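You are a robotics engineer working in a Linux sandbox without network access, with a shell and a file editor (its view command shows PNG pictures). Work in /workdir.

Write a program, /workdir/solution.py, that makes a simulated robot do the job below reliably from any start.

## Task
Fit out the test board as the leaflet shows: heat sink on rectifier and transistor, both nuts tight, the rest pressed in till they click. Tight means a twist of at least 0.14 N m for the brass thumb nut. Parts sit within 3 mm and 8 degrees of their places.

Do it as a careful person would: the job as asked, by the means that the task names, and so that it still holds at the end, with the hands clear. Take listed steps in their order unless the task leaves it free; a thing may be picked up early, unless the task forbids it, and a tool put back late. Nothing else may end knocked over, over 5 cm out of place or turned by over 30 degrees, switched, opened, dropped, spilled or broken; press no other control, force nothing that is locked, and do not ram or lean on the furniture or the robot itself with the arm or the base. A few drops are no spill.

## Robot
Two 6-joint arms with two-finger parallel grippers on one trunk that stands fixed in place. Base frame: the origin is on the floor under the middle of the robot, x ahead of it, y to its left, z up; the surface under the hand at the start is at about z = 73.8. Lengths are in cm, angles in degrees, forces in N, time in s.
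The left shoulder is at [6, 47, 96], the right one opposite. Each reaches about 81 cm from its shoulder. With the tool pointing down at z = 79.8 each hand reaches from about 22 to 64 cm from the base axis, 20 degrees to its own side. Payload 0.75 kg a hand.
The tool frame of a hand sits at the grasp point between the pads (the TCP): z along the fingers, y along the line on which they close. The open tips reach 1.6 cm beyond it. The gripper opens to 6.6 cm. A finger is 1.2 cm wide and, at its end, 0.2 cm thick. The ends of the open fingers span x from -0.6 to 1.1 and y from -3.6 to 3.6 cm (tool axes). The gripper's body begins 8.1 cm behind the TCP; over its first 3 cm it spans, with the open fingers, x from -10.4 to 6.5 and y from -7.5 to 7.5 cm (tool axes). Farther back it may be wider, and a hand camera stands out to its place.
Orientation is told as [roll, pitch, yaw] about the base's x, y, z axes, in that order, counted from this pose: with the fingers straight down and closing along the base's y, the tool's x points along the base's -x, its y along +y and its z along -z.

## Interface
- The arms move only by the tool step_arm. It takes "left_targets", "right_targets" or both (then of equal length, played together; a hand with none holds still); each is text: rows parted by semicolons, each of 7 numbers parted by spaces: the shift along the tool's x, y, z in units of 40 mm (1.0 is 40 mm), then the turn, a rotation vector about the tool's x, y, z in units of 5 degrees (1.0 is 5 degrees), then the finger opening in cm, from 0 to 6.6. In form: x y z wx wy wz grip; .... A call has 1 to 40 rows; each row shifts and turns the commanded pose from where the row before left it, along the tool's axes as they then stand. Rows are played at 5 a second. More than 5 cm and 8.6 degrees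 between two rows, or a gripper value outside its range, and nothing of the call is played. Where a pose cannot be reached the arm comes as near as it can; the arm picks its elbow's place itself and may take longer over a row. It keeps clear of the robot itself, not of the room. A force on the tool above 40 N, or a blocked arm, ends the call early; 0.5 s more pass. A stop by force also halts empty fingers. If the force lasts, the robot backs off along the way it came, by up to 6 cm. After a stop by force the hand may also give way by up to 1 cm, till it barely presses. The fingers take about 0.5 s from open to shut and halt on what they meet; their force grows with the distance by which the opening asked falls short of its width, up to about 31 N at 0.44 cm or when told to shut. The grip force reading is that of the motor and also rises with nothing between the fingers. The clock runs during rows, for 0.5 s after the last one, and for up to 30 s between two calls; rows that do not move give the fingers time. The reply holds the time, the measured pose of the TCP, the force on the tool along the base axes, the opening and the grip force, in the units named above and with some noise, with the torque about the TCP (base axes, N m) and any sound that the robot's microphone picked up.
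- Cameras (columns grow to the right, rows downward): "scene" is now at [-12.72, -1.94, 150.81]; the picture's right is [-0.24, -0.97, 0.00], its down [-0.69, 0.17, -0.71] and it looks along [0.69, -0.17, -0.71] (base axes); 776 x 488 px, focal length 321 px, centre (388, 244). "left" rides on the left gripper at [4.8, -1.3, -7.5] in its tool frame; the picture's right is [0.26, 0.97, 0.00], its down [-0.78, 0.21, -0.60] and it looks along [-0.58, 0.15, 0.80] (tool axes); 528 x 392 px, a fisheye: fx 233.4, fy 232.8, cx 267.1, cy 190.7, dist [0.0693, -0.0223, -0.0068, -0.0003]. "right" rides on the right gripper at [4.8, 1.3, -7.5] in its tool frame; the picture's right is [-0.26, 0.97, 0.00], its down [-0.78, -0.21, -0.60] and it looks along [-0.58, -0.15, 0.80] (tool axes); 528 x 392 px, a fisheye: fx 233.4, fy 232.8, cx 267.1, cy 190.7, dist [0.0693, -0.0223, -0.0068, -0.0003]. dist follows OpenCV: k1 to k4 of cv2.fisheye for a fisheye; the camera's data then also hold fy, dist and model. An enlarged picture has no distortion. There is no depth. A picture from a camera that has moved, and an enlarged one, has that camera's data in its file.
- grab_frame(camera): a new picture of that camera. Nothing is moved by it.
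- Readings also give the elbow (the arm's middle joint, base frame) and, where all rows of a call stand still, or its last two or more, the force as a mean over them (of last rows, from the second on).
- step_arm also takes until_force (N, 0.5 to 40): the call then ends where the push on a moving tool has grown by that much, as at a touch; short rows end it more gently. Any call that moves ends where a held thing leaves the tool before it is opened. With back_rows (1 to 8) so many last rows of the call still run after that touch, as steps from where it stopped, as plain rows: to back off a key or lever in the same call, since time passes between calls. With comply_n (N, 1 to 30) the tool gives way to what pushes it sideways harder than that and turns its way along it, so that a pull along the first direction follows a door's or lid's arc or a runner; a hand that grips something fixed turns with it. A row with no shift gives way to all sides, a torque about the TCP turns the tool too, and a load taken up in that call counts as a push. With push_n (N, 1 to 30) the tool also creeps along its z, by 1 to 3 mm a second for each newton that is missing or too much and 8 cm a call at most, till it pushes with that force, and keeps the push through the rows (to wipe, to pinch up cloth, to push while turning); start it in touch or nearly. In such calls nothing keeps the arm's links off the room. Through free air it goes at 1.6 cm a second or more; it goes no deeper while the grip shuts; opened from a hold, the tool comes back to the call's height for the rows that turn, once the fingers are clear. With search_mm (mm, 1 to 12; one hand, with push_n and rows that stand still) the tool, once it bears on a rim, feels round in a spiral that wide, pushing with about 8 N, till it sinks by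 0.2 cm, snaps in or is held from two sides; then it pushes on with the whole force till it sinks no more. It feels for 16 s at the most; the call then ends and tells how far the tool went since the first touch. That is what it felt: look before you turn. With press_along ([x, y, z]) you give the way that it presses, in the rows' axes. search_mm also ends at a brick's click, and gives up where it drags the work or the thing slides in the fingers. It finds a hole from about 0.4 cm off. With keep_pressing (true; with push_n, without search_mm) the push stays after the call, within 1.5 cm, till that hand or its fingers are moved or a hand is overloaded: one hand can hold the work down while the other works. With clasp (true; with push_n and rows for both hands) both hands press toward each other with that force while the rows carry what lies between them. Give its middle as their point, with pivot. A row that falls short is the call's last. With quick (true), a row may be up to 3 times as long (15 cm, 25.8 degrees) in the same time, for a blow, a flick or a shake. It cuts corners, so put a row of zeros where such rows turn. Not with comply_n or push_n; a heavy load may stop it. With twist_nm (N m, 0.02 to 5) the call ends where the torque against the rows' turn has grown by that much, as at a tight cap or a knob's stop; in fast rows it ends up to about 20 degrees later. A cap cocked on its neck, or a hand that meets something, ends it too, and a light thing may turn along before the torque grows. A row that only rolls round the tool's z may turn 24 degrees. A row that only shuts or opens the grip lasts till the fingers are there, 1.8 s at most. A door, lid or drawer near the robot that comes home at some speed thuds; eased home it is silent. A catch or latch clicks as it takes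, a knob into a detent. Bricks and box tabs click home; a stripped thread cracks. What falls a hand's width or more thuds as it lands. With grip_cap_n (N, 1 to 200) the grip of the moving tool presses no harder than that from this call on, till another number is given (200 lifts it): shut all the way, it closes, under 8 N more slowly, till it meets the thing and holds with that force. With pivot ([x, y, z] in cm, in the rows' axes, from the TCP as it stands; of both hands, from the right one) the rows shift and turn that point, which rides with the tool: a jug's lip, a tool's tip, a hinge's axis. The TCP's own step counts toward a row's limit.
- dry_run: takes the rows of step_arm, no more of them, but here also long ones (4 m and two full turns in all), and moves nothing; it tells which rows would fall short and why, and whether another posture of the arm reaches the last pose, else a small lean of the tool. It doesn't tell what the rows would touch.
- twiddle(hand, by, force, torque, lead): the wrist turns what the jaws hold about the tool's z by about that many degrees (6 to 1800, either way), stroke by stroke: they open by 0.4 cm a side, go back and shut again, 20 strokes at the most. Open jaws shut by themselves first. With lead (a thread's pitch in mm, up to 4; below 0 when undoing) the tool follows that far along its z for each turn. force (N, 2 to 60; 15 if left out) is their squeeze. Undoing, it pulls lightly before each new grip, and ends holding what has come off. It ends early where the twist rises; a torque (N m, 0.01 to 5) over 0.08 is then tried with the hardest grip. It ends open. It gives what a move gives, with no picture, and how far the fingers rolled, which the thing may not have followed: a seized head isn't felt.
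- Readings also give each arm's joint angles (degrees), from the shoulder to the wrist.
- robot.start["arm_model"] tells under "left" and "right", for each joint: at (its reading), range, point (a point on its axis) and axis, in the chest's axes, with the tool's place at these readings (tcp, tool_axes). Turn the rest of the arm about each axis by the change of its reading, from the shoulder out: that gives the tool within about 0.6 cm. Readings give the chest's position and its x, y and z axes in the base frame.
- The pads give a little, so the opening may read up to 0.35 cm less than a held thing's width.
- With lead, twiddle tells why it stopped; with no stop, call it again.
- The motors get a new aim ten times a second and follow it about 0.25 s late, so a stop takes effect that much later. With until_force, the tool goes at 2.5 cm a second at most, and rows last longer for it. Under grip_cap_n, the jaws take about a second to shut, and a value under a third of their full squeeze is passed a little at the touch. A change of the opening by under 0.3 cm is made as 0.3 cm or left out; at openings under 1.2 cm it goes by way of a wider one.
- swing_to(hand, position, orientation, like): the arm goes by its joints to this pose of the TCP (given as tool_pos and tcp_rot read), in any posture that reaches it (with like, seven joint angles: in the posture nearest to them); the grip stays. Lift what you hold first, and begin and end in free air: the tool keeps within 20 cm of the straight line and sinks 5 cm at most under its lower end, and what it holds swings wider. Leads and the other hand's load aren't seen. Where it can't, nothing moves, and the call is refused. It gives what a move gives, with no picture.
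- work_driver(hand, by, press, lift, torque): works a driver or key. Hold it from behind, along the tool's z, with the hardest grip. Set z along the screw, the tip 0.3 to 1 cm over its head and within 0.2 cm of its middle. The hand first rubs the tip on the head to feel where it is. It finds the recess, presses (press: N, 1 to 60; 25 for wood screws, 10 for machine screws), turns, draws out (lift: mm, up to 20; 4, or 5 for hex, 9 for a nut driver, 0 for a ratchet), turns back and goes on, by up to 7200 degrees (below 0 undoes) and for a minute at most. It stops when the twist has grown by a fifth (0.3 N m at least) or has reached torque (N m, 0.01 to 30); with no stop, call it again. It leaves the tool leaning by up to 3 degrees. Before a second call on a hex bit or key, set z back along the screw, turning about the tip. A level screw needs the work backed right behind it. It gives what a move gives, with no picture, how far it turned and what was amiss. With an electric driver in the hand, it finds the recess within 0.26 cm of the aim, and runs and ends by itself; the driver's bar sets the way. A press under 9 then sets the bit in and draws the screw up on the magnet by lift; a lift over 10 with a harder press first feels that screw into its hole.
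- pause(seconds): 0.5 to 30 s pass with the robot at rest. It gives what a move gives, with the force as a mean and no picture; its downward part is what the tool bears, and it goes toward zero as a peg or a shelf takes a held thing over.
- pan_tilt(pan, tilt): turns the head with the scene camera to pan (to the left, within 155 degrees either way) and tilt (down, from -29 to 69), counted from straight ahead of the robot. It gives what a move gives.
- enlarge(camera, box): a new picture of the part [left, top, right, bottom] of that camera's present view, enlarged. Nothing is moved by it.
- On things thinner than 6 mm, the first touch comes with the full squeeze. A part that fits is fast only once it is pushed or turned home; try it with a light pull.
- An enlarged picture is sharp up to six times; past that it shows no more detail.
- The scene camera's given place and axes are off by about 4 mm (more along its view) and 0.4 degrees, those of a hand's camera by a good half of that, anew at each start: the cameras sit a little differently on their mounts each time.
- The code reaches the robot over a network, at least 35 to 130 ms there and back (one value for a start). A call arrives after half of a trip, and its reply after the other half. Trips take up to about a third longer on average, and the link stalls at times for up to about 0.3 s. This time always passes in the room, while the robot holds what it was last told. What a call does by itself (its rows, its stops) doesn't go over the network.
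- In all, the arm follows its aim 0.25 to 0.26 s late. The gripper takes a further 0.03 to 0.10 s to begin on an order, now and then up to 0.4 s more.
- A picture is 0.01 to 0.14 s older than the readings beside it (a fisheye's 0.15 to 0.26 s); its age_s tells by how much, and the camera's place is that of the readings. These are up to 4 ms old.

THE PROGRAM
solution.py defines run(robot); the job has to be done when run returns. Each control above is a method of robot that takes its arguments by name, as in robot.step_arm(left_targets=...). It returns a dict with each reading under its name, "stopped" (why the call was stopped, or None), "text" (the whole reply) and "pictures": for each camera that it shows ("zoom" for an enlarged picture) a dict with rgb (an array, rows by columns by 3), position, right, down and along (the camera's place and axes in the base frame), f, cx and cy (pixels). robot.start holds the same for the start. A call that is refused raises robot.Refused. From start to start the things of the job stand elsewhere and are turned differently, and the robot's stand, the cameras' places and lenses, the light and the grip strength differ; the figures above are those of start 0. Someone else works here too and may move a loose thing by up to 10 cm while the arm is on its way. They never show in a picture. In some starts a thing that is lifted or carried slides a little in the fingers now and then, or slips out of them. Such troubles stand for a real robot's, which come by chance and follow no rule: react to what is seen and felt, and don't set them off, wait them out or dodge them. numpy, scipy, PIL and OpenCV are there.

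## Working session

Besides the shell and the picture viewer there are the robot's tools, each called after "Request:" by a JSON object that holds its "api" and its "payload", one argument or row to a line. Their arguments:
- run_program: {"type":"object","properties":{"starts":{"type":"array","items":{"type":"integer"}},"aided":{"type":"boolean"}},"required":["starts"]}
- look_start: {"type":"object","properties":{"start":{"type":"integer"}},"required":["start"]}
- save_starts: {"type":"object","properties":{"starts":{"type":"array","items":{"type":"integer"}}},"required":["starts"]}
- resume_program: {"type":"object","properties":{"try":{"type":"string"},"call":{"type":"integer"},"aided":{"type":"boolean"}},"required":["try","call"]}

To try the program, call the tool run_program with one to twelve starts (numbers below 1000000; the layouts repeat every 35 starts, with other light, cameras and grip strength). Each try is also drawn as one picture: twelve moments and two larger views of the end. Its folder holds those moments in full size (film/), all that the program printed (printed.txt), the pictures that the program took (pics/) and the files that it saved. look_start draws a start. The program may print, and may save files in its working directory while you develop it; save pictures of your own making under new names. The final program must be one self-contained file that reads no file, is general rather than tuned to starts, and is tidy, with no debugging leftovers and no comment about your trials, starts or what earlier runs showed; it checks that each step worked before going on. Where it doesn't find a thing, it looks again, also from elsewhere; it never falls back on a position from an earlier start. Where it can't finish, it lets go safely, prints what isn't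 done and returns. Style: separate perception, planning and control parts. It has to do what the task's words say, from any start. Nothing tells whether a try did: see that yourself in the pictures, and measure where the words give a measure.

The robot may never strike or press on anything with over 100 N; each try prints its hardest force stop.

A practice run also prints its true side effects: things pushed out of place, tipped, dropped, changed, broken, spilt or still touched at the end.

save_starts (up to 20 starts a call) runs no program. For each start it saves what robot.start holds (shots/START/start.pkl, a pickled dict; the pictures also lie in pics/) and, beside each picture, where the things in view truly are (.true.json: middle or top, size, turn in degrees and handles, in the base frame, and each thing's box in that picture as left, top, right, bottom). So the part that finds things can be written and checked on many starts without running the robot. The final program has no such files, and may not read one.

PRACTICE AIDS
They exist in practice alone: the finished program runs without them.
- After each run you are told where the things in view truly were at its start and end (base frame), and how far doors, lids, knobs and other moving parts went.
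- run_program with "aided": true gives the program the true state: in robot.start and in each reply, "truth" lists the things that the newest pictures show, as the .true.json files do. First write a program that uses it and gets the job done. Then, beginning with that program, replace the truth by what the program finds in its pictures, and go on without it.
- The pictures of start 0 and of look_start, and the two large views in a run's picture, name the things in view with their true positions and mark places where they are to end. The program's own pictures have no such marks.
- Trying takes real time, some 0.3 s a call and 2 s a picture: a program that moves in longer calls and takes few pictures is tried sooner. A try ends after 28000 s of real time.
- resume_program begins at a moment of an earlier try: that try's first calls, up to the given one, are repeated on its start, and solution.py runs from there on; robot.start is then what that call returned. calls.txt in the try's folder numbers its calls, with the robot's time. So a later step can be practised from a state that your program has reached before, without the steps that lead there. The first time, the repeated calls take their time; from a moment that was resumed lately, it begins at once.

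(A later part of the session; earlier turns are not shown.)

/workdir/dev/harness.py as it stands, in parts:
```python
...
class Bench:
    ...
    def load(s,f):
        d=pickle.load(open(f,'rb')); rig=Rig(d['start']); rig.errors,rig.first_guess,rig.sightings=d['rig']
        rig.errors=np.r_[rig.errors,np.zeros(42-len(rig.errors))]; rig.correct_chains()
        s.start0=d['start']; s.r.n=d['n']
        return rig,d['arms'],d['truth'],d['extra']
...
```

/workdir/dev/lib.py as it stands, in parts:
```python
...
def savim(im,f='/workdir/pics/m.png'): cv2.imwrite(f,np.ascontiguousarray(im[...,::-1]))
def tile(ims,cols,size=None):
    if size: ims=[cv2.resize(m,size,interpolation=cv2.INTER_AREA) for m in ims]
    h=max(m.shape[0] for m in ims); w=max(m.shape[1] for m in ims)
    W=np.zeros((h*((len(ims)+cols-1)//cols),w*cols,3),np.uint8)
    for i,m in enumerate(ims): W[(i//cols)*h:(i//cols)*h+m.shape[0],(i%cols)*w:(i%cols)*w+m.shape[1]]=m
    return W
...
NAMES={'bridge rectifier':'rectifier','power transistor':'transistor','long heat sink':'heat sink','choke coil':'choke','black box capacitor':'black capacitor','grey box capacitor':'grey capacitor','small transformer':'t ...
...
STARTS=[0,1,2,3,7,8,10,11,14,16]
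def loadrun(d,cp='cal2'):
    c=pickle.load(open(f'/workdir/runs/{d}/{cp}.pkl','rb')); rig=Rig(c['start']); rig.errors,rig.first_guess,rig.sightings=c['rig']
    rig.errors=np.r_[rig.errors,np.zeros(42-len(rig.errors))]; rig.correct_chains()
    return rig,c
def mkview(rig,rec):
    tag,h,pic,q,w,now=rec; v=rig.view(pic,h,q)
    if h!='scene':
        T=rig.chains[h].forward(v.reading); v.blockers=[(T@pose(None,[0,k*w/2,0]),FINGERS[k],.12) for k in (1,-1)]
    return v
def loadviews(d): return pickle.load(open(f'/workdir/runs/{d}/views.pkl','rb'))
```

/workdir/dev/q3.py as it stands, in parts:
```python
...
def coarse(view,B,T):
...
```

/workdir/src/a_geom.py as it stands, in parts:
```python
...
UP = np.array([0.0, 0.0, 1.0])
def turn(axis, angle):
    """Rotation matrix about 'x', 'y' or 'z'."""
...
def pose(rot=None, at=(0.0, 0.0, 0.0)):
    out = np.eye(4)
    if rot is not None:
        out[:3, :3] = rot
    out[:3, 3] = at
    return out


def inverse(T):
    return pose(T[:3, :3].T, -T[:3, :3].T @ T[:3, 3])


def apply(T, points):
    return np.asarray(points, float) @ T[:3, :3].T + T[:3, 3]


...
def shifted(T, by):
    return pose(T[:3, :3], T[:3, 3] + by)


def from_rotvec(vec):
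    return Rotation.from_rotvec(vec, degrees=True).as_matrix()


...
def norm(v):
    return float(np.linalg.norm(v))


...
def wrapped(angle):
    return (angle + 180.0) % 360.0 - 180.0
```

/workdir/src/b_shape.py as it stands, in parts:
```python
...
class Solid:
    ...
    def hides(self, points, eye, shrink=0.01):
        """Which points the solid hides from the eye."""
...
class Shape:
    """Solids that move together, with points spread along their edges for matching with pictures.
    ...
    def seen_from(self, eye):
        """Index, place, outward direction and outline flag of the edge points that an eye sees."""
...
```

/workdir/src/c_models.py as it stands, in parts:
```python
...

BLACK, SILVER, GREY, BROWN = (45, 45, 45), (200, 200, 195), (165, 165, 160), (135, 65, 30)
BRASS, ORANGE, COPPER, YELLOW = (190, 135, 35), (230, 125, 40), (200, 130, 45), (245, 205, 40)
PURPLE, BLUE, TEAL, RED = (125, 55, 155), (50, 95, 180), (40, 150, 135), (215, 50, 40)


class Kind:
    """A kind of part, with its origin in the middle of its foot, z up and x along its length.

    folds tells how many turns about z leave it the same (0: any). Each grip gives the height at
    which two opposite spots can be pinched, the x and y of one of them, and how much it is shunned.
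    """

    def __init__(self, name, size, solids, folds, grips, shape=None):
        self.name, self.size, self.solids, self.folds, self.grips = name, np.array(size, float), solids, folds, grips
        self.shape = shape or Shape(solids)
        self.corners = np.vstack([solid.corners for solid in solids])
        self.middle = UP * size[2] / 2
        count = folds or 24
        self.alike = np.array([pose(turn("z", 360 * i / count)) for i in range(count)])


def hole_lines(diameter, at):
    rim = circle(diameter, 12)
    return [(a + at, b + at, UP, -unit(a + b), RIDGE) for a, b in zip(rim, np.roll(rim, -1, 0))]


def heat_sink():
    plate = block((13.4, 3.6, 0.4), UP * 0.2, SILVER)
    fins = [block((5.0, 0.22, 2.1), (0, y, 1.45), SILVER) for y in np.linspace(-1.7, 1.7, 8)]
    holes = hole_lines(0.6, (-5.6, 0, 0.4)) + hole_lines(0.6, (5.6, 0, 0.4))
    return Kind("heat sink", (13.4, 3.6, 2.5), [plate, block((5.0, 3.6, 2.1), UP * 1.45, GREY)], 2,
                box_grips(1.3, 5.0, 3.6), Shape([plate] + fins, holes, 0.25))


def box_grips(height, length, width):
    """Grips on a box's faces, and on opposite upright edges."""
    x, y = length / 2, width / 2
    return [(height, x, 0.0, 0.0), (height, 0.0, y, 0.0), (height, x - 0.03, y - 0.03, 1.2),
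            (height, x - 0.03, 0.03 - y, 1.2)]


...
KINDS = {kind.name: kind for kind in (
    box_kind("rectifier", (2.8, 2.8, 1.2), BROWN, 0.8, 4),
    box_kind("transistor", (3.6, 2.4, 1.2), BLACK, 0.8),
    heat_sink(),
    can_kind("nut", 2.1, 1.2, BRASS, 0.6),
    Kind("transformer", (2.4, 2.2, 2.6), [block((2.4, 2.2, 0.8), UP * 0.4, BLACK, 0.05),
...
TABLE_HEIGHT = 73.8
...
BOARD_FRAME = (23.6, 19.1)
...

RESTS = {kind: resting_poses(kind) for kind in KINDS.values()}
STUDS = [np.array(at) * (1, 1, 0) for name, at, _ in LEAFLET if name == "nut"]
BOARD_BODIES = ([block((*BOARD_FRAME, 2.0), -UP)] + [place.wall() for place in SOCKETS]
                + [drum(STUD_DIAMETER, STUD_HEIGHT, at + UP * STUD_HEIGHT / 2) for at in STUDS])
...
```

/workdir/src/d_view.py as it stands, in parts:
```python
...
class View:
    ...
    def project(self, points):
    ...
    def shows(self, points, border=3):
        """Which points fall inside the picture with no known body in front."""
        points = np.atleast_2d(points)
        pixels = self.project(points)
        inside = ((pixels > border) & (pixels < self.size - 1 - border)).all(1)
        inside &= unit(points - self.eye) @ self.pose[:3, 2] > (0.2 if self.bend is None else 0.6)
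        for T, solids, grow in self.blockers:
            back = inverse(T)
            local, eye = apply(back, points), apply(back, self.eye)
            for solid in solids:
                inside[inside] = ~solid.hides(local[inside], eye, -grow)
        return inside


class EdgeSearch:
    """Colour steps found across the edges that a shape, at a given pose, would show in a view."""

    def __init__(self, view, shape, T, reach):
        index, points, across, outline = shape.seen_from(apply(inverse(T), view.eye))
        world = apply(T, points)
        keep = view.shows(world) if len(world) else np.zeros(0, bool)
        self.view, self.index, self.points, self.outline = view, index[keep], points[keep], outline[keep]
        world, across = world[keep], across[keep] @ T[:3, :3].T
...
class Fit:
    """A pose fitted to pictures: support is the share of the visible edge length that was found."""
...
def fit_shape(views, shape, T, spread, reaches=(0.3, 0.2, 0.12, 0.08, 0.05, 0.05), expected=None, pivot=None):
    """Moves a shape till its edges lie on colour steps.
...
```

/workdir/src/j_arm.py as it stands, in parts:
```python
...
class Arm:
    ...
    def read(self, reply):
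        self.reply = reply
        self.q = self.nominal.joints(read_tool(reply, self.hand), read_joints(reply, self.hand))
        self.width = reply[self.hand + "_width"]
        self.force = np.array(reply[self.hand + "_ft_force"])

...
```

```bash
cd /workdir && python3 - <<'E'
exec(open('dev/lib.py').read())
ims=[]
for name in ('black box','grey box','yellow','fuse','blue can','purple','choke','control'):
    n=0
    for s in (0,2,3,7,8,10,14,16):
        for r in loadviews(f'012_start{s}'):
            if r[0].startswith('part '+name) and n<7:
                im=r[2]['rgb']; ims.append(cv2.resize(im[90:-90,90:-90],(215,215),interpolation=cv2.INTER_AREA)); n+=1; break
    ims+=[ims[-1]*0]*(7-n)
savim(tile(ims,7)); print(set(r[0] for r in loadviews('012_start0')))
E
```

```text
Traceback (most recent call last):
  File "<stdin>", line 9, in <module>
IndexError: list index out of range
```

View /workdir/pics/m.png

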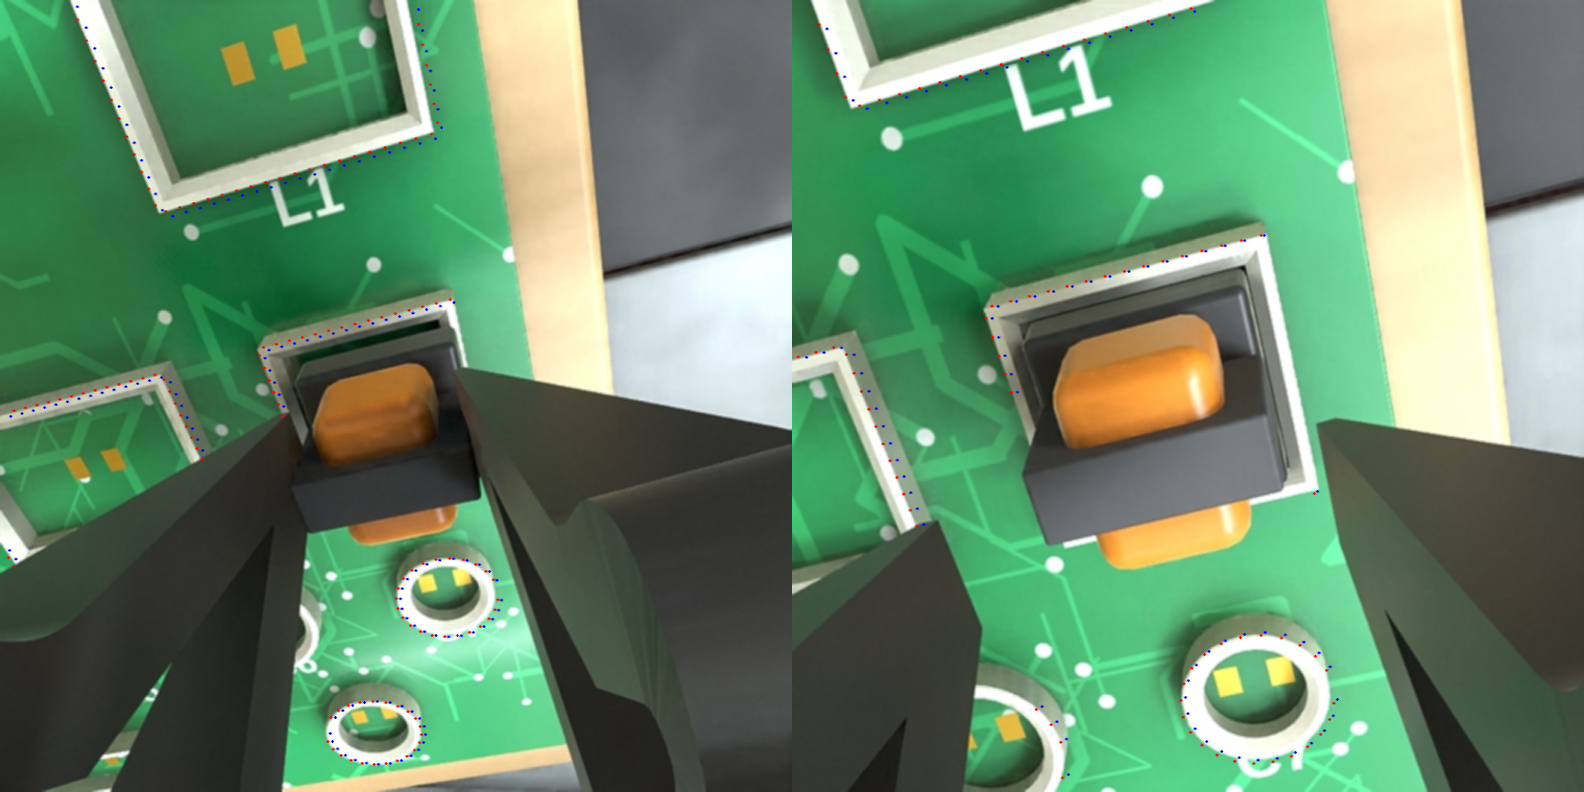

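```bash
cd /workdir && python3 - <<'E'
exec(open('dev/lib.py').read())
ims=[]; D={s:[r for r in loadviews(f'012_start{s}') if r[0].startswith('part')] for s in (0,2,3,7,8,10,14,16)}
print(set(r[0] for r in D[0]))
for name in ('black cap','grey','yellow','fuse','blue can','purple','choke','control'):
    n=0
    for s in D:
        for r in D[s]:
            if name in r[0] and n<7:
                im=r[2]['rgb']; ims.append(cv2.resize(im[90:-90,90:-90],(200,200),interpolation=cv2.INTER_AREA)); n+=1; break
    ims+=[np.zeros((200,200,3),np.uint8)]*(7-n)
savim(tile(ims,7))
E
```

```text
{'part relay', 'part fuse carrier', 'part choke', 'part control card', 'part buzzer', 'part purple can', 'part black capacitor', 'part grey capacitor', 'part blue can', 'part heat sink', 'part yellow capacitor', 'part transistor', 'part transformer'}
```

View /workdir/pics/m.png

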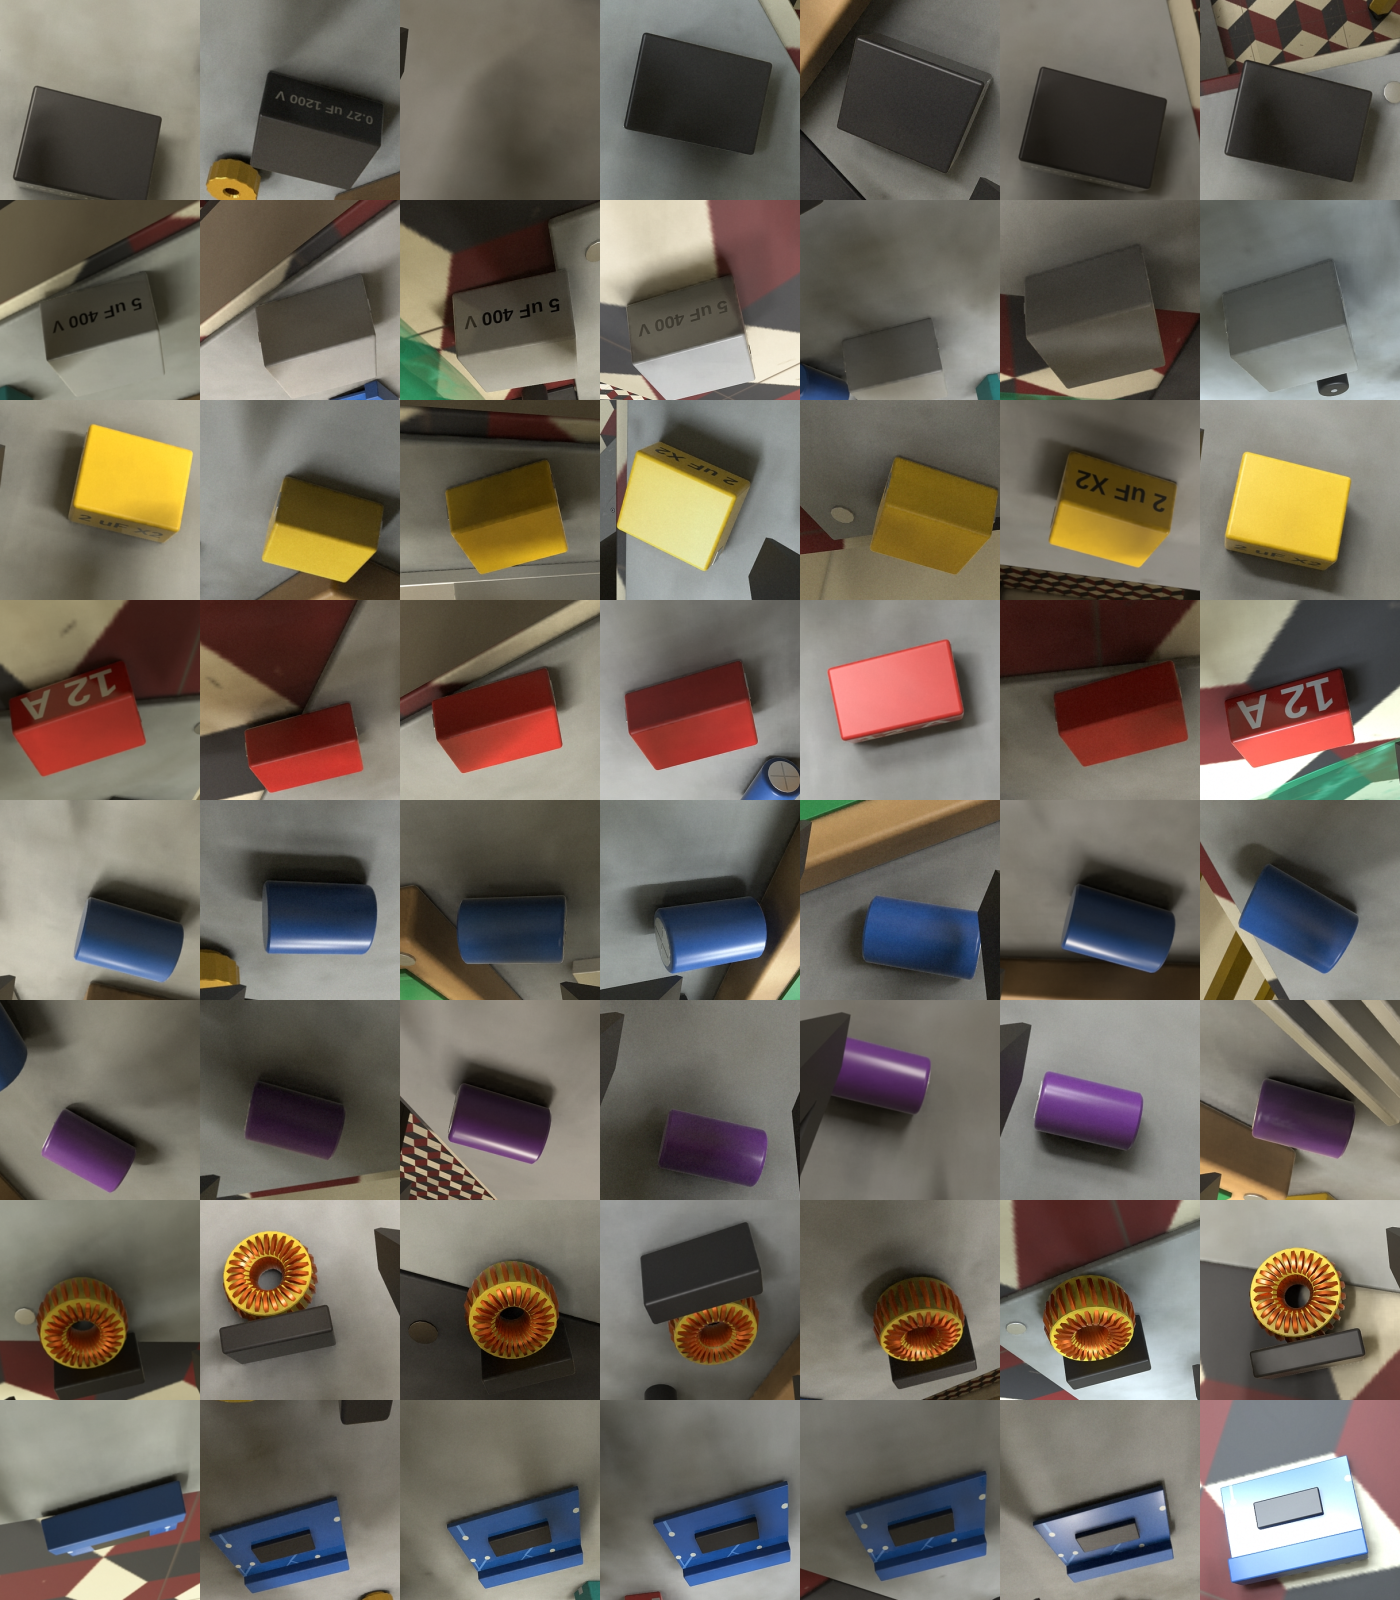

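```bash
cd /workdir && cat > /tmp/t.py <<'E'
exec(open('/workdir/dev/lib.py').read())
np.set_printoptions(precision=2)
# colour statistics of the parts at their true places
PF=pickle.load(open('dev/partfits.pkl','rb')); print(type(PF),len(PF)); 
x=PF[0] if isinstance(PF,list) else list(PF.items())[0]; print([type(y) if not isinstance(y,(str,int,float)) else y for y in x])
rig,c=loadrun('012_start7'); V=loadviews('012_start7')
for r in V:
    if 'survey' in r[0]: print(r[0],r[1],r[2]['rgb'].shape,round(r[2]['f']),len(r[5]))
savim(tile([r[2]['rgb'] for r in V if r[0]=='survey']+[r[2]['rgb'] for r in loadviews('012_start2') if r[0]=='survey'][2:],2))
E
python3 /tmp/t.py; cat dev/e6.py | head -30
```

```text
<class 'list'> 149
[0, 21, 'transistor', <class 'numpy.ndarray'>, np.float64(0.5141366598033998), <class 'numpy.ndarray'>]
survey scene (488, 776, 3) 1871 16
survey scene (488, 776, 3) 1778 16
survey scene (488, 776, 3) 1759 16
survey scene (488, 776, 3) 1816 16
hand survey left (528, 528, 3) 414 16
hand survey left (528, 528, 3) 418 16
hand survey right (528, 528, 3) 411 16
hand survey right (528, 528, 3) 409 16
def run(robot):
    b=Bench(robot); b.calibrate(); b.checkpoint('cal'); B=b.rig.board[:3,3]*[1,1,0]+UP*74.5
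    for dy in (19,-1,-21,-40): b.look('scene',B+[-7,dy,0],25,'survey')
    parts=[Part(*true_pose(x)) for n,l in b.r.truth.items() for x in l if n in NAMES]
    pl=Planner(b.rig); rng=np.random.default_rng(1); todo={h:[] for h in HANDS}
    for p in parts:
        pl.grasps[p.kind]=G=Grasps(p.kind)
        c,al=pl.options(p.kind,p.pose[None],Terrain(b.rig.board,[o for o in parts if o is not p],73.4),.9)
        lean=np.degrees(np.arccos(-(p.pose@G.tools)[:,2,2]))
        c=c[0]+G.costs+(np.abs(lean-(45 if abs(p.pose[2,2])<.5 else 15))/20)+rng.random(c[0].shape)*.5
        if not np.isfinite(c.min()): print('none',p.kind.name); continue
        h,g=np.unravel_index(c.argmin(),c.shape); T=p.pose@p.kind.alike[al[0,h,g]]@G.tools[g]
        todo[HANDS[h]].append((p,shifted(T,UP*(apply(p.pose,p.kind.corners)[:,2].max()+1.8-apply(T,TIP)[2])),G.widths[g]))
    for h,y in zip(HANDS,(44,-44)):
        a=b.arms[h]
        for dy in ((18,0) if h=='left' else (-18,-38)):
            P=B+[-11,dy,0]; az=math.degrees(math.atan2(*(P-a.chain.shoulder)[1::-1]))
            R=turn('z',az)@turn('y',-15)@TOOL_DOWN@turn('y',18); T=pose(R,P+turn('z',az)@turn('y',-20)@UP*27-R@b.rig.mount(h)[:3,3])
            if a.chain.solve(T,1) is None: print('no survey',h,dy,a.chain.posture(T)); continue
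            b.go(h,T,86,6.6); b.look(h,P,26,'hand survey')
        for p,T,w in todo[h]:
            if a.chain.solve(T,0) is None: continue
            b.go(h,T,88,min(6.6,w+2)); b.look(h,p.centre,norm(p.kind.size)+3.5,'part '+p.kind.name)
        b.go(h,pose(TOOL_DOWN,[30,y,106]),90)
    b.checkpoint('end'); b.save()
```

View /workdir/pics/m.png

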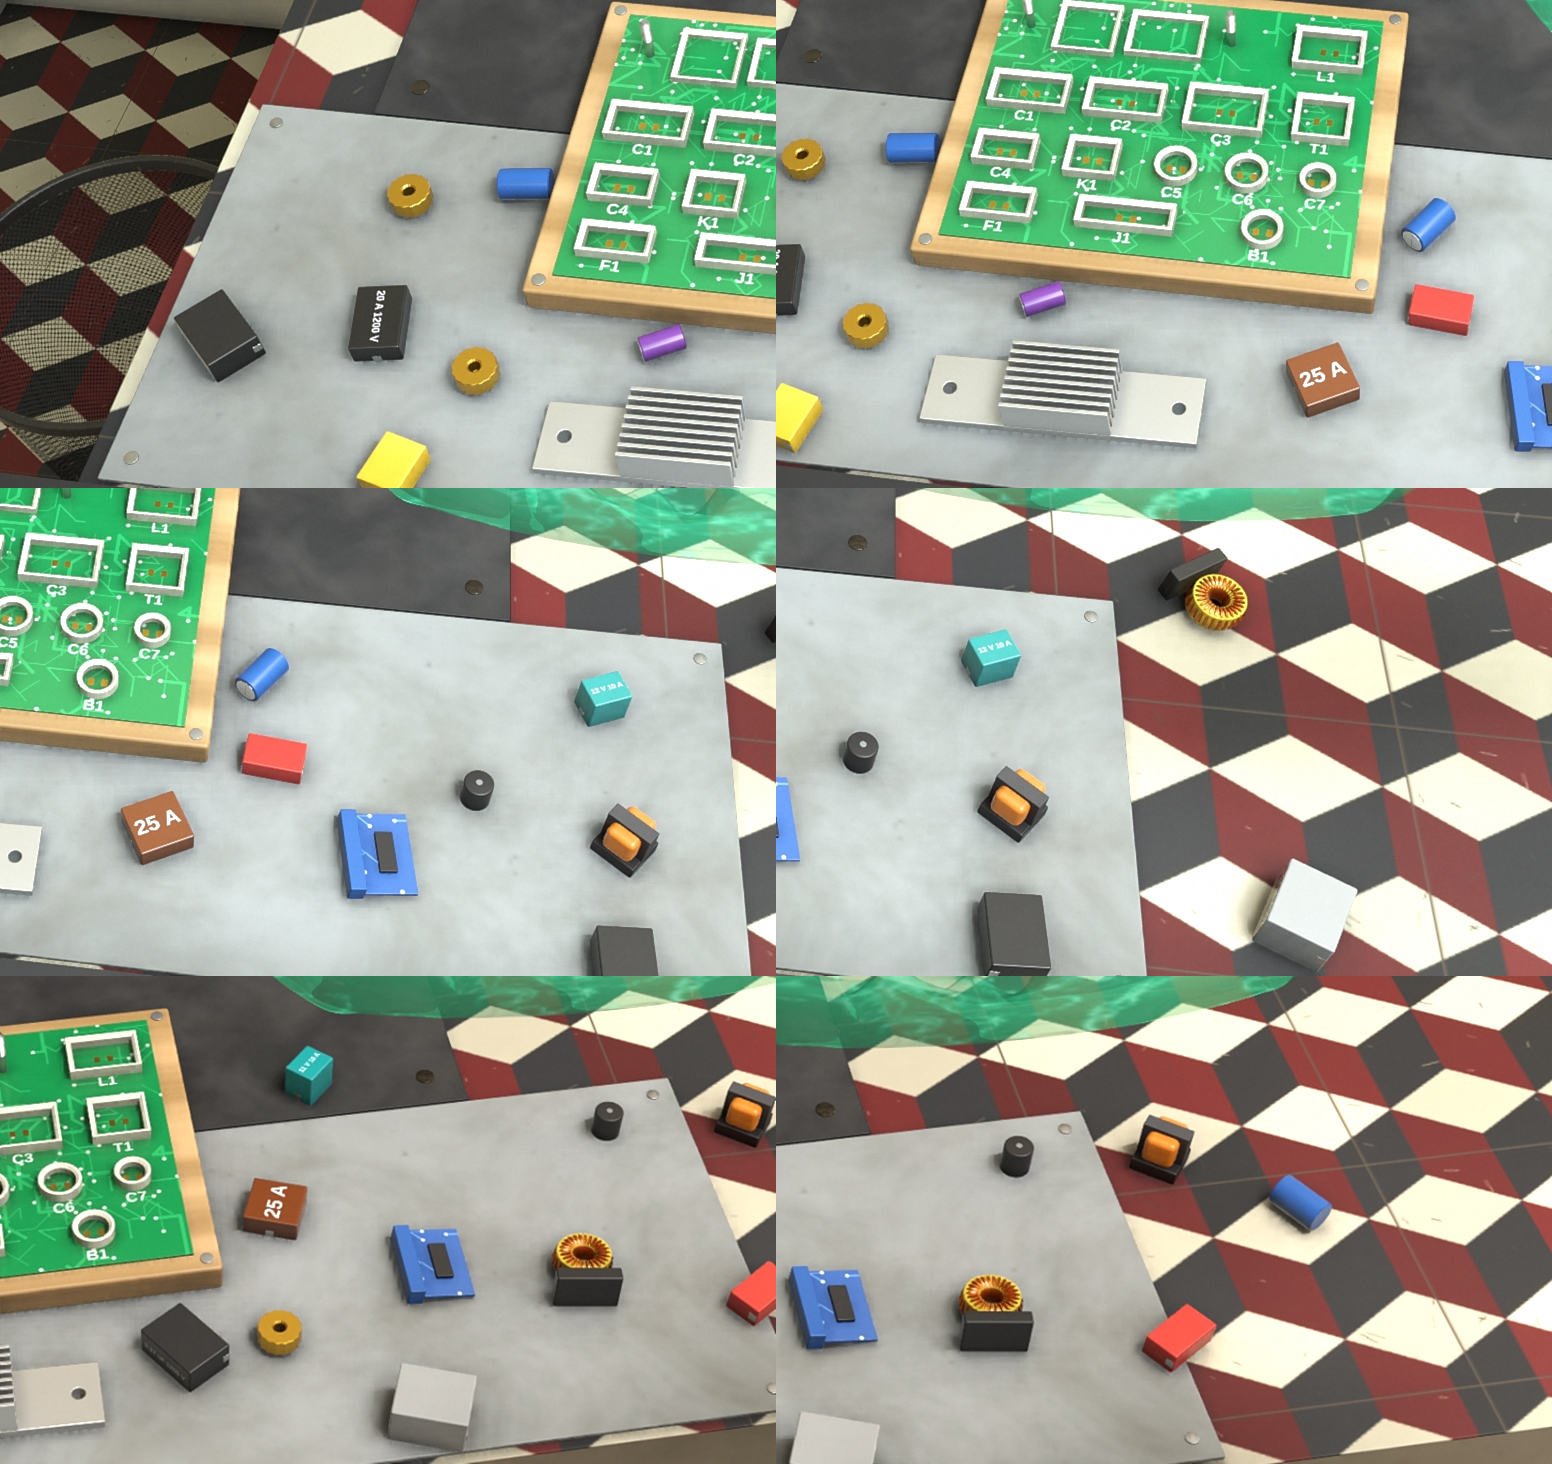

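```bash
cd /workdir && cat > src/g_find.py <<'E'

# =============================================================================================
# Perception: finding parts
# =============================================================================================

def ramp(value, low, high):
    return np.clip((value - low) / (high - low), 0, 1)


class Features:
    """Edge directions and colour likeness of a view, at a coarse scale around a point."""

    PIXELS_PER_CM, PAD = 16, 150

    def __init__(self, view, point):
        self.view = view
        self.zoom = min(1.0, self.PIXELS_PER_CM * norm(point - view.eye) / view.focal[0])
        image = cv2.resize(view.image, None, fx=self.zoom, fy=self.zoom, interpolation=cv2.INTER_AREA)
        tones = np.log(image + 25.0)
        gx, gy = (cv2.Sobel(tones, cv2.CV_32F, dx, 1 - dx, scale=1 / 8) for dx in (1, 0))
        xx, yy, xy = (cv2.GaussianBlur(product.sum(2), (0, 0), 1.0) for product in (gx * gx, gy * gy, gx * gy))
        self.stride = image.shape[1] + 2 * self.PAD
        self.edges = self.padded((xx - yy + 2j * xy) / (xx + yy + 0.02 ** 2))
        self.hue, saturation, self.value = cv2.split(cv2.cvtColor(image, cv2.COLOR_RGB2HSV))
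        self.saturation = saturation * self.value / (self.value + 15)
        self.likenesses = {}

    def padded(self, image):
        return np.pad(image, self.PAD).ravel()

    def likeness(self, colour):
        """How well each pixel could be of that colour, in whatever light."""
        if colour not in self.likenesses:
            hue, saturation, value = cv2.cvtColor(np.float32([[colour]]), cv2.COLOR_RGB2HSV)[0, 0]
            if saturation > 0.2:
                like = np.exp(-0.5 * (wrapped(self.hue - hue) / 13) ** 2) * ramp(self.saturation / saturation, 0.3, 0.7)
            else:
                like = ramp(self.value, 150, 95) if value < 100 else ramp(self.value, 45, 90)
                like = like * ramp(self.saturation, 0.35, 0.2)
            self.likenesses[colour] = self.padded(like.astype(np.float32))
        return self.likenesses[colour]

    def places(self, points):
        """Where points lie in the padded maps."""
        pixels = np.clip(self.view.project(points), 0, self.view.size - 1)
        return np.rint((pixels + 0.5) * self.zoom - 0.5 + self.PAD).astype(int) @ (1, self.stride)

    def match(self, kind, T, centres):
        """How well a part turned like T, with its middle at each of the centres, explains the picture."""
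        view, centre = self.view, apply(T, kind.middle)
        eye, origin = apply(inverse(T), view.eye), view.project(centre)
        bases = self.places(centres)

        def gathered(image, points):
            offsets = np.rint((view.project(points) - origin) * self.zoom).clip(2 - self.PAD, self.PAD - 2)
            return image[(offsets.astype(int) @ (1, self.stride))[:, None] + bases]

        index, points, across, outline = kind.coarse.seen_from(eye)
        points = apply(T, points)
        free = view.unblocked(points)
        if free.sum() < 8:
            return np.zeros(len(centres))
        index, points, across, outline = index[free], points[free], across[free], outline[free]
        along = (view.project(points + 0.01 * kind.coarse.tangents[index] @ T[:3, :3].T) - view.project(points))
        along = along @ (1, -1j)
        weights = kind.coarse.lengths[index] * np.abs(along) * np.where(outline, 1.0, 0.5)
        phases = -along ** 2 / np.maximum(np.abs(along), 1e-9) ** 2
        edges = ((weights * phases / weights.sum()).astype(np.complex64) @ gathered(self.edges, points)).real
        inside, count = 0.0, 1e-6
        for colour, spots in kind.coloured_spots(eye):
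            spots = apply(T, spots)
            likes = gathered(self.likeness(colour), spots[view.unblocked(spots)])
            inside, count = inside + likes.sum(0), count + len(likes)
        ring = (points + 0.25 * across @ T[:3, :3].T)[outline][::2]
        outside = gathered(self.likeness(kind.colour), ring).sum(0) / max(len(ring), 1)
        return np.maximum(edges, 0) * (0.15 + 0.85 * inside / count) * (1 - kind.bleed * outside)


def grid(reach, step, axes=np.eye(3)[:2]):
    """Shifts within a square around nothing, along two axes."""
    steps = np.arange(-round(reach / step), round(reach / step) + 1) * step
    return np.array(list(itertools.product(steps, repeat=2))) @ axes


def best_matches(features, kind, poses, shifts, count=1, apart=0.4):
    """The best among shifted copies of some poses, with their scores; no two lie close together."""
    centres = apply(poses[0], kind.middle) + shifts
    scores = np.array([features.match(kind, T, apply(T, kind.middle) + shifts) for T in poses])
    best, found = scores.max(0), []
    while len(found) < count and best.max() > 0:
        i = best.argmax()
        found.append((shifted(poses[scores[:, i].argmax()], shifts[i]), best[i]))
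        best[np.linalg.norm(centres - centres[i], axis=1) < apart] = 0
    return found


def turned(T, point, axis, angles):
    """Copies of a pose turned about a line through a point."""
    return [pose(None, point) @ pose(from_rotvec(axis * angle)) @ shifted(T, -point) for angle in angles]


def refined(features, kind, T, reach=0.4, tilt=3.0):
    """The sighting of a part that lies near T, in about the same way."""
    view, sighting = features.view, Sighting(kind, T, Fit(T), 0.0)
    for start, _ in best_matches(features, kind, turned(T, apply(T, kind.middle), UP, (0, -4, 4, -8, 8)),
                                 grid(reach, 0.08), 2, 0.25):
        fit = fit_shape([view], kind.shape, start, (1, 1, 0.12, tilt, tilt, 8), (0.25, 0.18, 0.12, 0.08, 0.05),
                        pivot=apply(start, kind.middle))
        score = features.match(kind, fit.pose, apply(fit.pose, kind.middle)[None])[0]
        if score * fit.support > sighting.merit:
            sighting = Sighting(kind, fit.pose, fit, score * fit.support)
    return sighting


class Sighting:
    def __init__(self, kind, T, fit, merit):
        self.kind, self.pose, self.fit, self.merit = kind, T, fit, merit
        self.centre = apply(T, kind.middle)


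def candidates(features, kind, middle, reach, height, allowed, count):
    """Rough poses at which a part may rest on a level top, in a square around a point."""
    view, found = features.view, []
    shifts = grid(3.0, 0.2)
    for corner in middle + grid(reach, 6.0):
        centres = np.r_[corner[:2], height + kind.size.min() / 2] + shifts
        keep = view.shows(centres, 8) & allowed(centres)
        likeness = features.likeness(kind.colour)
        keep &= np.max([likeness[features.places(centres + by)] for by in grid(0.5, 0.5)[::2]], 0) > 0.5
        if keep.any():
            anchor = centres[keep].mean(0)
            poses = [shifted(T, np.r_[anchor[:2], height]) for T in WAYS_TO_LIE[kind]]
            found += best_matches(features, kind, poses, centres[keep] - anchor, 2, 1.5)
    return [T for T, score in sorted(found, key=lambda pair: -pair[1])[:count] if score > 0.2]
E
python3 - <<'E'
p='/workdir/src/d_view.py'; s=open(p).read()
a=s.index("        for T, solids, grow in self.blockers:"); b=s.index("class EdgeSearch")
s=s[:a]+'''        inside[inside] = self.unblocked(points[inside])
        return inside

    def unblocked(self, points):
        free = np.ones(len(points), bool)
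        for T, solids, grow in self.blockers:
            back = inverse(T)
            local, eye = apply(back, points), apply(back, self.eye)
            for solid in solids:
                free[free] = ~solid.hides(local[free], eye, -grow)
        return free


'''+s[b:]
open(p,'w').write(s)
p='/workdir/src/c_models.py'; s=open(p).read()
s=s.replace('''BLACK, SILVER, GREY, BROWN = (45, 45, 45), (200, 200, 195), (165, 165, 160), (135, 65, 30)
BRASS, ORANGE, COPPER, YELLOW = (190, 135, 35), (230, 125, 40), (200, 130, 45), (245, 205, 40)
PURPLE, BLUE, TEAL, RED = (125, 55, 155), (50, 95, 180), (40, 150, 135), (215, 50, 40)''','''BLACK, GREY, BROWN = (45, 45, 45), (180, 180, 180), (150, 80, 45)
BRASS, ORANGE, YELLOW = (200, 140, 25), (240, 145, 45), (250, 215, 50)
PURPLE, BLUE, TEAL, RED = (140, 65, 180), (55, 110, 210), (50, 180, 170), (230, 65, 55)''').replace("SILVER","GREY").replace("COPPER","ORANGE")
s=s.replace('''    def __init__(self, name, size, solids, folds, grips, shape=None):
        self.name, self.size, self.solids, self.folds, self.grips = name, np.array(size, float), solids, folds, grips
        self.shape = shape or Shape(solids)
''','''    def __init__(self, name, size, solids, folds, grips, drawn=None, lines=()):
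        self.name, self.size, self.solids, self.folds, self.grips = name, np.array(size, float), solids, folds, grips
        self.shape = Shape(drawn or solids, lines, 0.2 if drawn else 0.12)
        self.coarse = Shape(drawn or solids, lines, 0.5 if drawn else 0.25)
        self.colour = max(solids, key=lambda solid: (solid.colour != BLACK, solid.hull.volume)).colour
        self.bleed = {BLACK: 0.2, GREY: 0.0}.get(self.colour, 0.7)
        self.spots = [solid.middle + (solid.corners.max(0) - solid.middle) * SPOTS for solid in solids]
''')
s=s.replace('''

def hole_lines(''','''
    def coloured_spots(self, eye):
        """Colour of each solid, with those spots inside it that no solid of another colour hides."""
        for solid, spots in zip(self.solids, self.spots):
            for other in self.solids:
                if other.colour != solid.colour:
                    spots = spots[~other.hides(spots, eye)]
            yield solid.colour, spots


def hole_lines(''')
s=s.replace("box_grips(1.3, 5.0, 3.6), Shape([plate] + fins, holes, 0.25))","box_grips(1.3, 5.0, 3.6), [plate] + fins, holes)")
s=s.replace('''

class Kind:''','''SPOTS = np.array(list(itertools.product((-0.62, 0.0, 0.62), repeat=3)))


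class Kind:''')
s=s.replace('''STUDS = ''','''WAYS_TO_LIE = {kind: ways_to_lie(kind) for kind in KINDS.values()}
STUDS = ''').replace('''

RESTS = {''','''

def ways_to_lie(kind):
    """Resting poses at all headings, without those that would look the same."""
    count = 12 * math.ceil(norm(kind.size[:2]) / 1.9)
    ways = {}
    for rest, heading in itertools.product(RESTS[kind], np.arange(count) * 360 / count):
        T = pose(turn("z", heading)) @ rest
        looks = [np.r_[corners.mean(0), np.cov(corners.T).ravel(), (corners[:, :2] ** 4).mean() * (kind.folds > 0)]
                 for corners in (apply(T, solid.corners) for solid in kind.solids)]
        ways.setdefault(tuple(np.round(np.ravel(looks) + 1e-6, 3)), T)
    return list(ways.values())


RESTS = {''')
open(p,'w').write(s)
E
cat > dev/f1.py <<'E'
t0=__import__('time').time()
exec(open('/workdir/dev/lib.py').read())
import sys
np.set_printoptions(precision=2)
print('load',time.time()-t0,{k.name:(len(RESTS[k]),len(WAYS_TO_LIE[k])) for k in KINDS.values()})
out={}
for s in (eval(sys.argv[1]) if len(sys.argv)>1 else STARTS):
    rig,c=loadrun(f'012_start{s}'); V=[r for r in loadviews(f'012_start{s}') if r[0]=='survey']; B=rig.board; t0=time.time()
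    def allowed(P):
        L=apply(inverse(B),P); return (np.abs(L[:,:2])>np.array(BOARD_FRAME)/2).any(1)&(L[:,1]>-23)&(L[:,1]<11)&(L[:,0]>-32)&(L[:,0]<56)
    S=[]
    for j,r in enumerate(V):
        v=mkview(rig,r); d=v.pose[:3,:3]@np.r_[(v.size/2-v.centre)/v.focal,1]; mid=v.eye+d*(74.5-v.eye[2])/d[2]; F=Features(v,mid)
        for k in KINDS.values():
            for T in candidates(F,k,mid,24,TABLE_HEIGHT-.1,allowed,4):
                x=refined(F,k,T); S.append((k.name,x.pose,x.merit,x.fit.support,x.fit.length,j))
    truth={}
    for r in V:
        for x in r[5]:
            if x['name'] in NAMES and not any(n==NAMES[x['name']] and norm(np.subtract(cc,x['centre']))<1 for n,cc in truth): truth[(NAMES[x['name']],tuple(x['centre']))]=x
    out[s]=(S,truth); print(s,round(time.time()-t0,1),len(S))
pickle.dump(out,open('/workdir/dev/f1.pkl','wb'))
E
cat > dev/f2.py <<'E'
exec(open('/workdir/dev/lib.py').read())
out=pickle.load(open('/workdir/dev/f1.pkl','rb'))
for k in KINDS.values():
    good=[];bad=[];other=[]
    for s,(S,truth) in out.items():
        for (n,cc) in truth:
            if n==k.name: good.append(max([m for nn,T,m,*_ in S if nn==n and norm(apply(T,k.middle)-cc)<1.3]+[0]))
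        for nn,T,m,*_ in S:
            if nn!=k.name: continue
            c=apply(T,k.middle); near=[n for n,cc in truth if norm(c-cc)<(7 if n=='heat sink' else 2.5)]
            if k.name in near: continue
            (other if near else bad).append((round(m,2),s,near[0][:6] if near else tuple(c[:2].round())))
    print('%-16s'%k.name,np.round(sorted(good)[:9],2),'\n      bad',*['%.2f s%d (%d,%d)'%(m,s,*c) for m,s,c in sorted(bad)[::-1][:3]],'other',*['%.2f s%d %s'%x for x in sorted(other)[::-1][:3]])
E
python3 dev/f1.py && python3 dev/f2.py
```

```text
Still running in the background as job /tmp/bash_jobs.1000/2341ecb55f5a (pid 3999).
```

```bash
cd /workdir && kill -- -$(cat /tmp/bash_jobs.1000/2341ecb55f5a/pid); cat /tmp/bash_jobs.1000/2341ecb55f5a/stdout; export OMP_NUM_THREADS=1 OPENBLAS_NUM_THREADS=1; timeout 300 python3 -m cProfile -s tottime dev/f1.py "[7]" | head -30 | cut -c1-260
```

```text
load 1.1600565910339355 {'rectifier': (3, 23), 'transistor': (4, 54), 'heat sink': (4, 288), 'nut': (3, 13), 'transformer': (4, 72), 'grey capacitor': (4, 54), 'black capacitor': (4, 54), 'choke': (4, 72), 'purple can': (3, 7), 'blue can': (3, 13), 'relay': (4
7 114.7 169
         46111157 function calls (46096566 primitive calls) in 115.863 seconds

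   Ordered by: internal time

   ncalls  tottime  percall  cumtime  percall filename:lineno(function)
   456169   21.524    0.000   43.545    0.000 b_shape.py:36(hides)
   292937   19.441    0.000   23.620    0.000 g_find.py:54(gathered)
  3236391   19.381    0.000   19.381    0.000 {method 'reduce' of 'numpy.ufunc' objects}
    80759   10.472    0.000   62.951    0.001 b_shape.py:98(seen_from)
   665413    8.457    0.000    8.780    0.000 d_view.py:47(project)
    79069    7.147    0.000  104.959    0.001 g_find.py:48(match)
   719920    2.620    0.000    7.434    0.000 _linalg.py:2623(norm)
   858589    2.212    0.000    2.222    0.000 _methods.py:98(_clip)
   469436    1.745    0.000    1.832    0.000 a_geom.py:43(apply)
    86364    1.381    0.000    4.271    0.000 numeric.py:1556(cross)
   256063    1.310    0.000    4.251    0.000 a_geom.py:78(unit)
   103369    1.215    0.000    4.575    0.000 g_find.py:43(places)
   521481    1.013    0.000    1.563    0.000 numeric.py:1420(normalize_axis_tuple)
   101751    0.769    0.000    1.114    0.000 _index_tricks_impl.py:344(__getitem__)
   259244    0.712    0.000    2.573    0.000 numeric.py:1482(moveaxis)
   536928    0.704    0.000    2.414    0.000 numeric.py:680(flatnonzero)
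  1555363    0.646    0.000    8.572    0.000 {method 'sum' of 'numpy.ndarray' objects}
     1115    0.610    0.001  105.688    0.095 g_find.py:85(best_matches)
   565652    0.557    0.000    2.805    0.000 fromnumeric.py:2241(clip)
  1109744    0.549    0.000    2.974    0.000 fromnumeric.py:51(_wrapfunc)
   658337    0.532    0.000    0.532    0.000 {method 'astype' of 'numpy.ndarray' objects}
   301236    0.499    0.000    0.656    0.000 numeric.py:171(ones)
3978238/3976921    0.474    0.000    0.475    0.000 {built-in method builtins.len}
```

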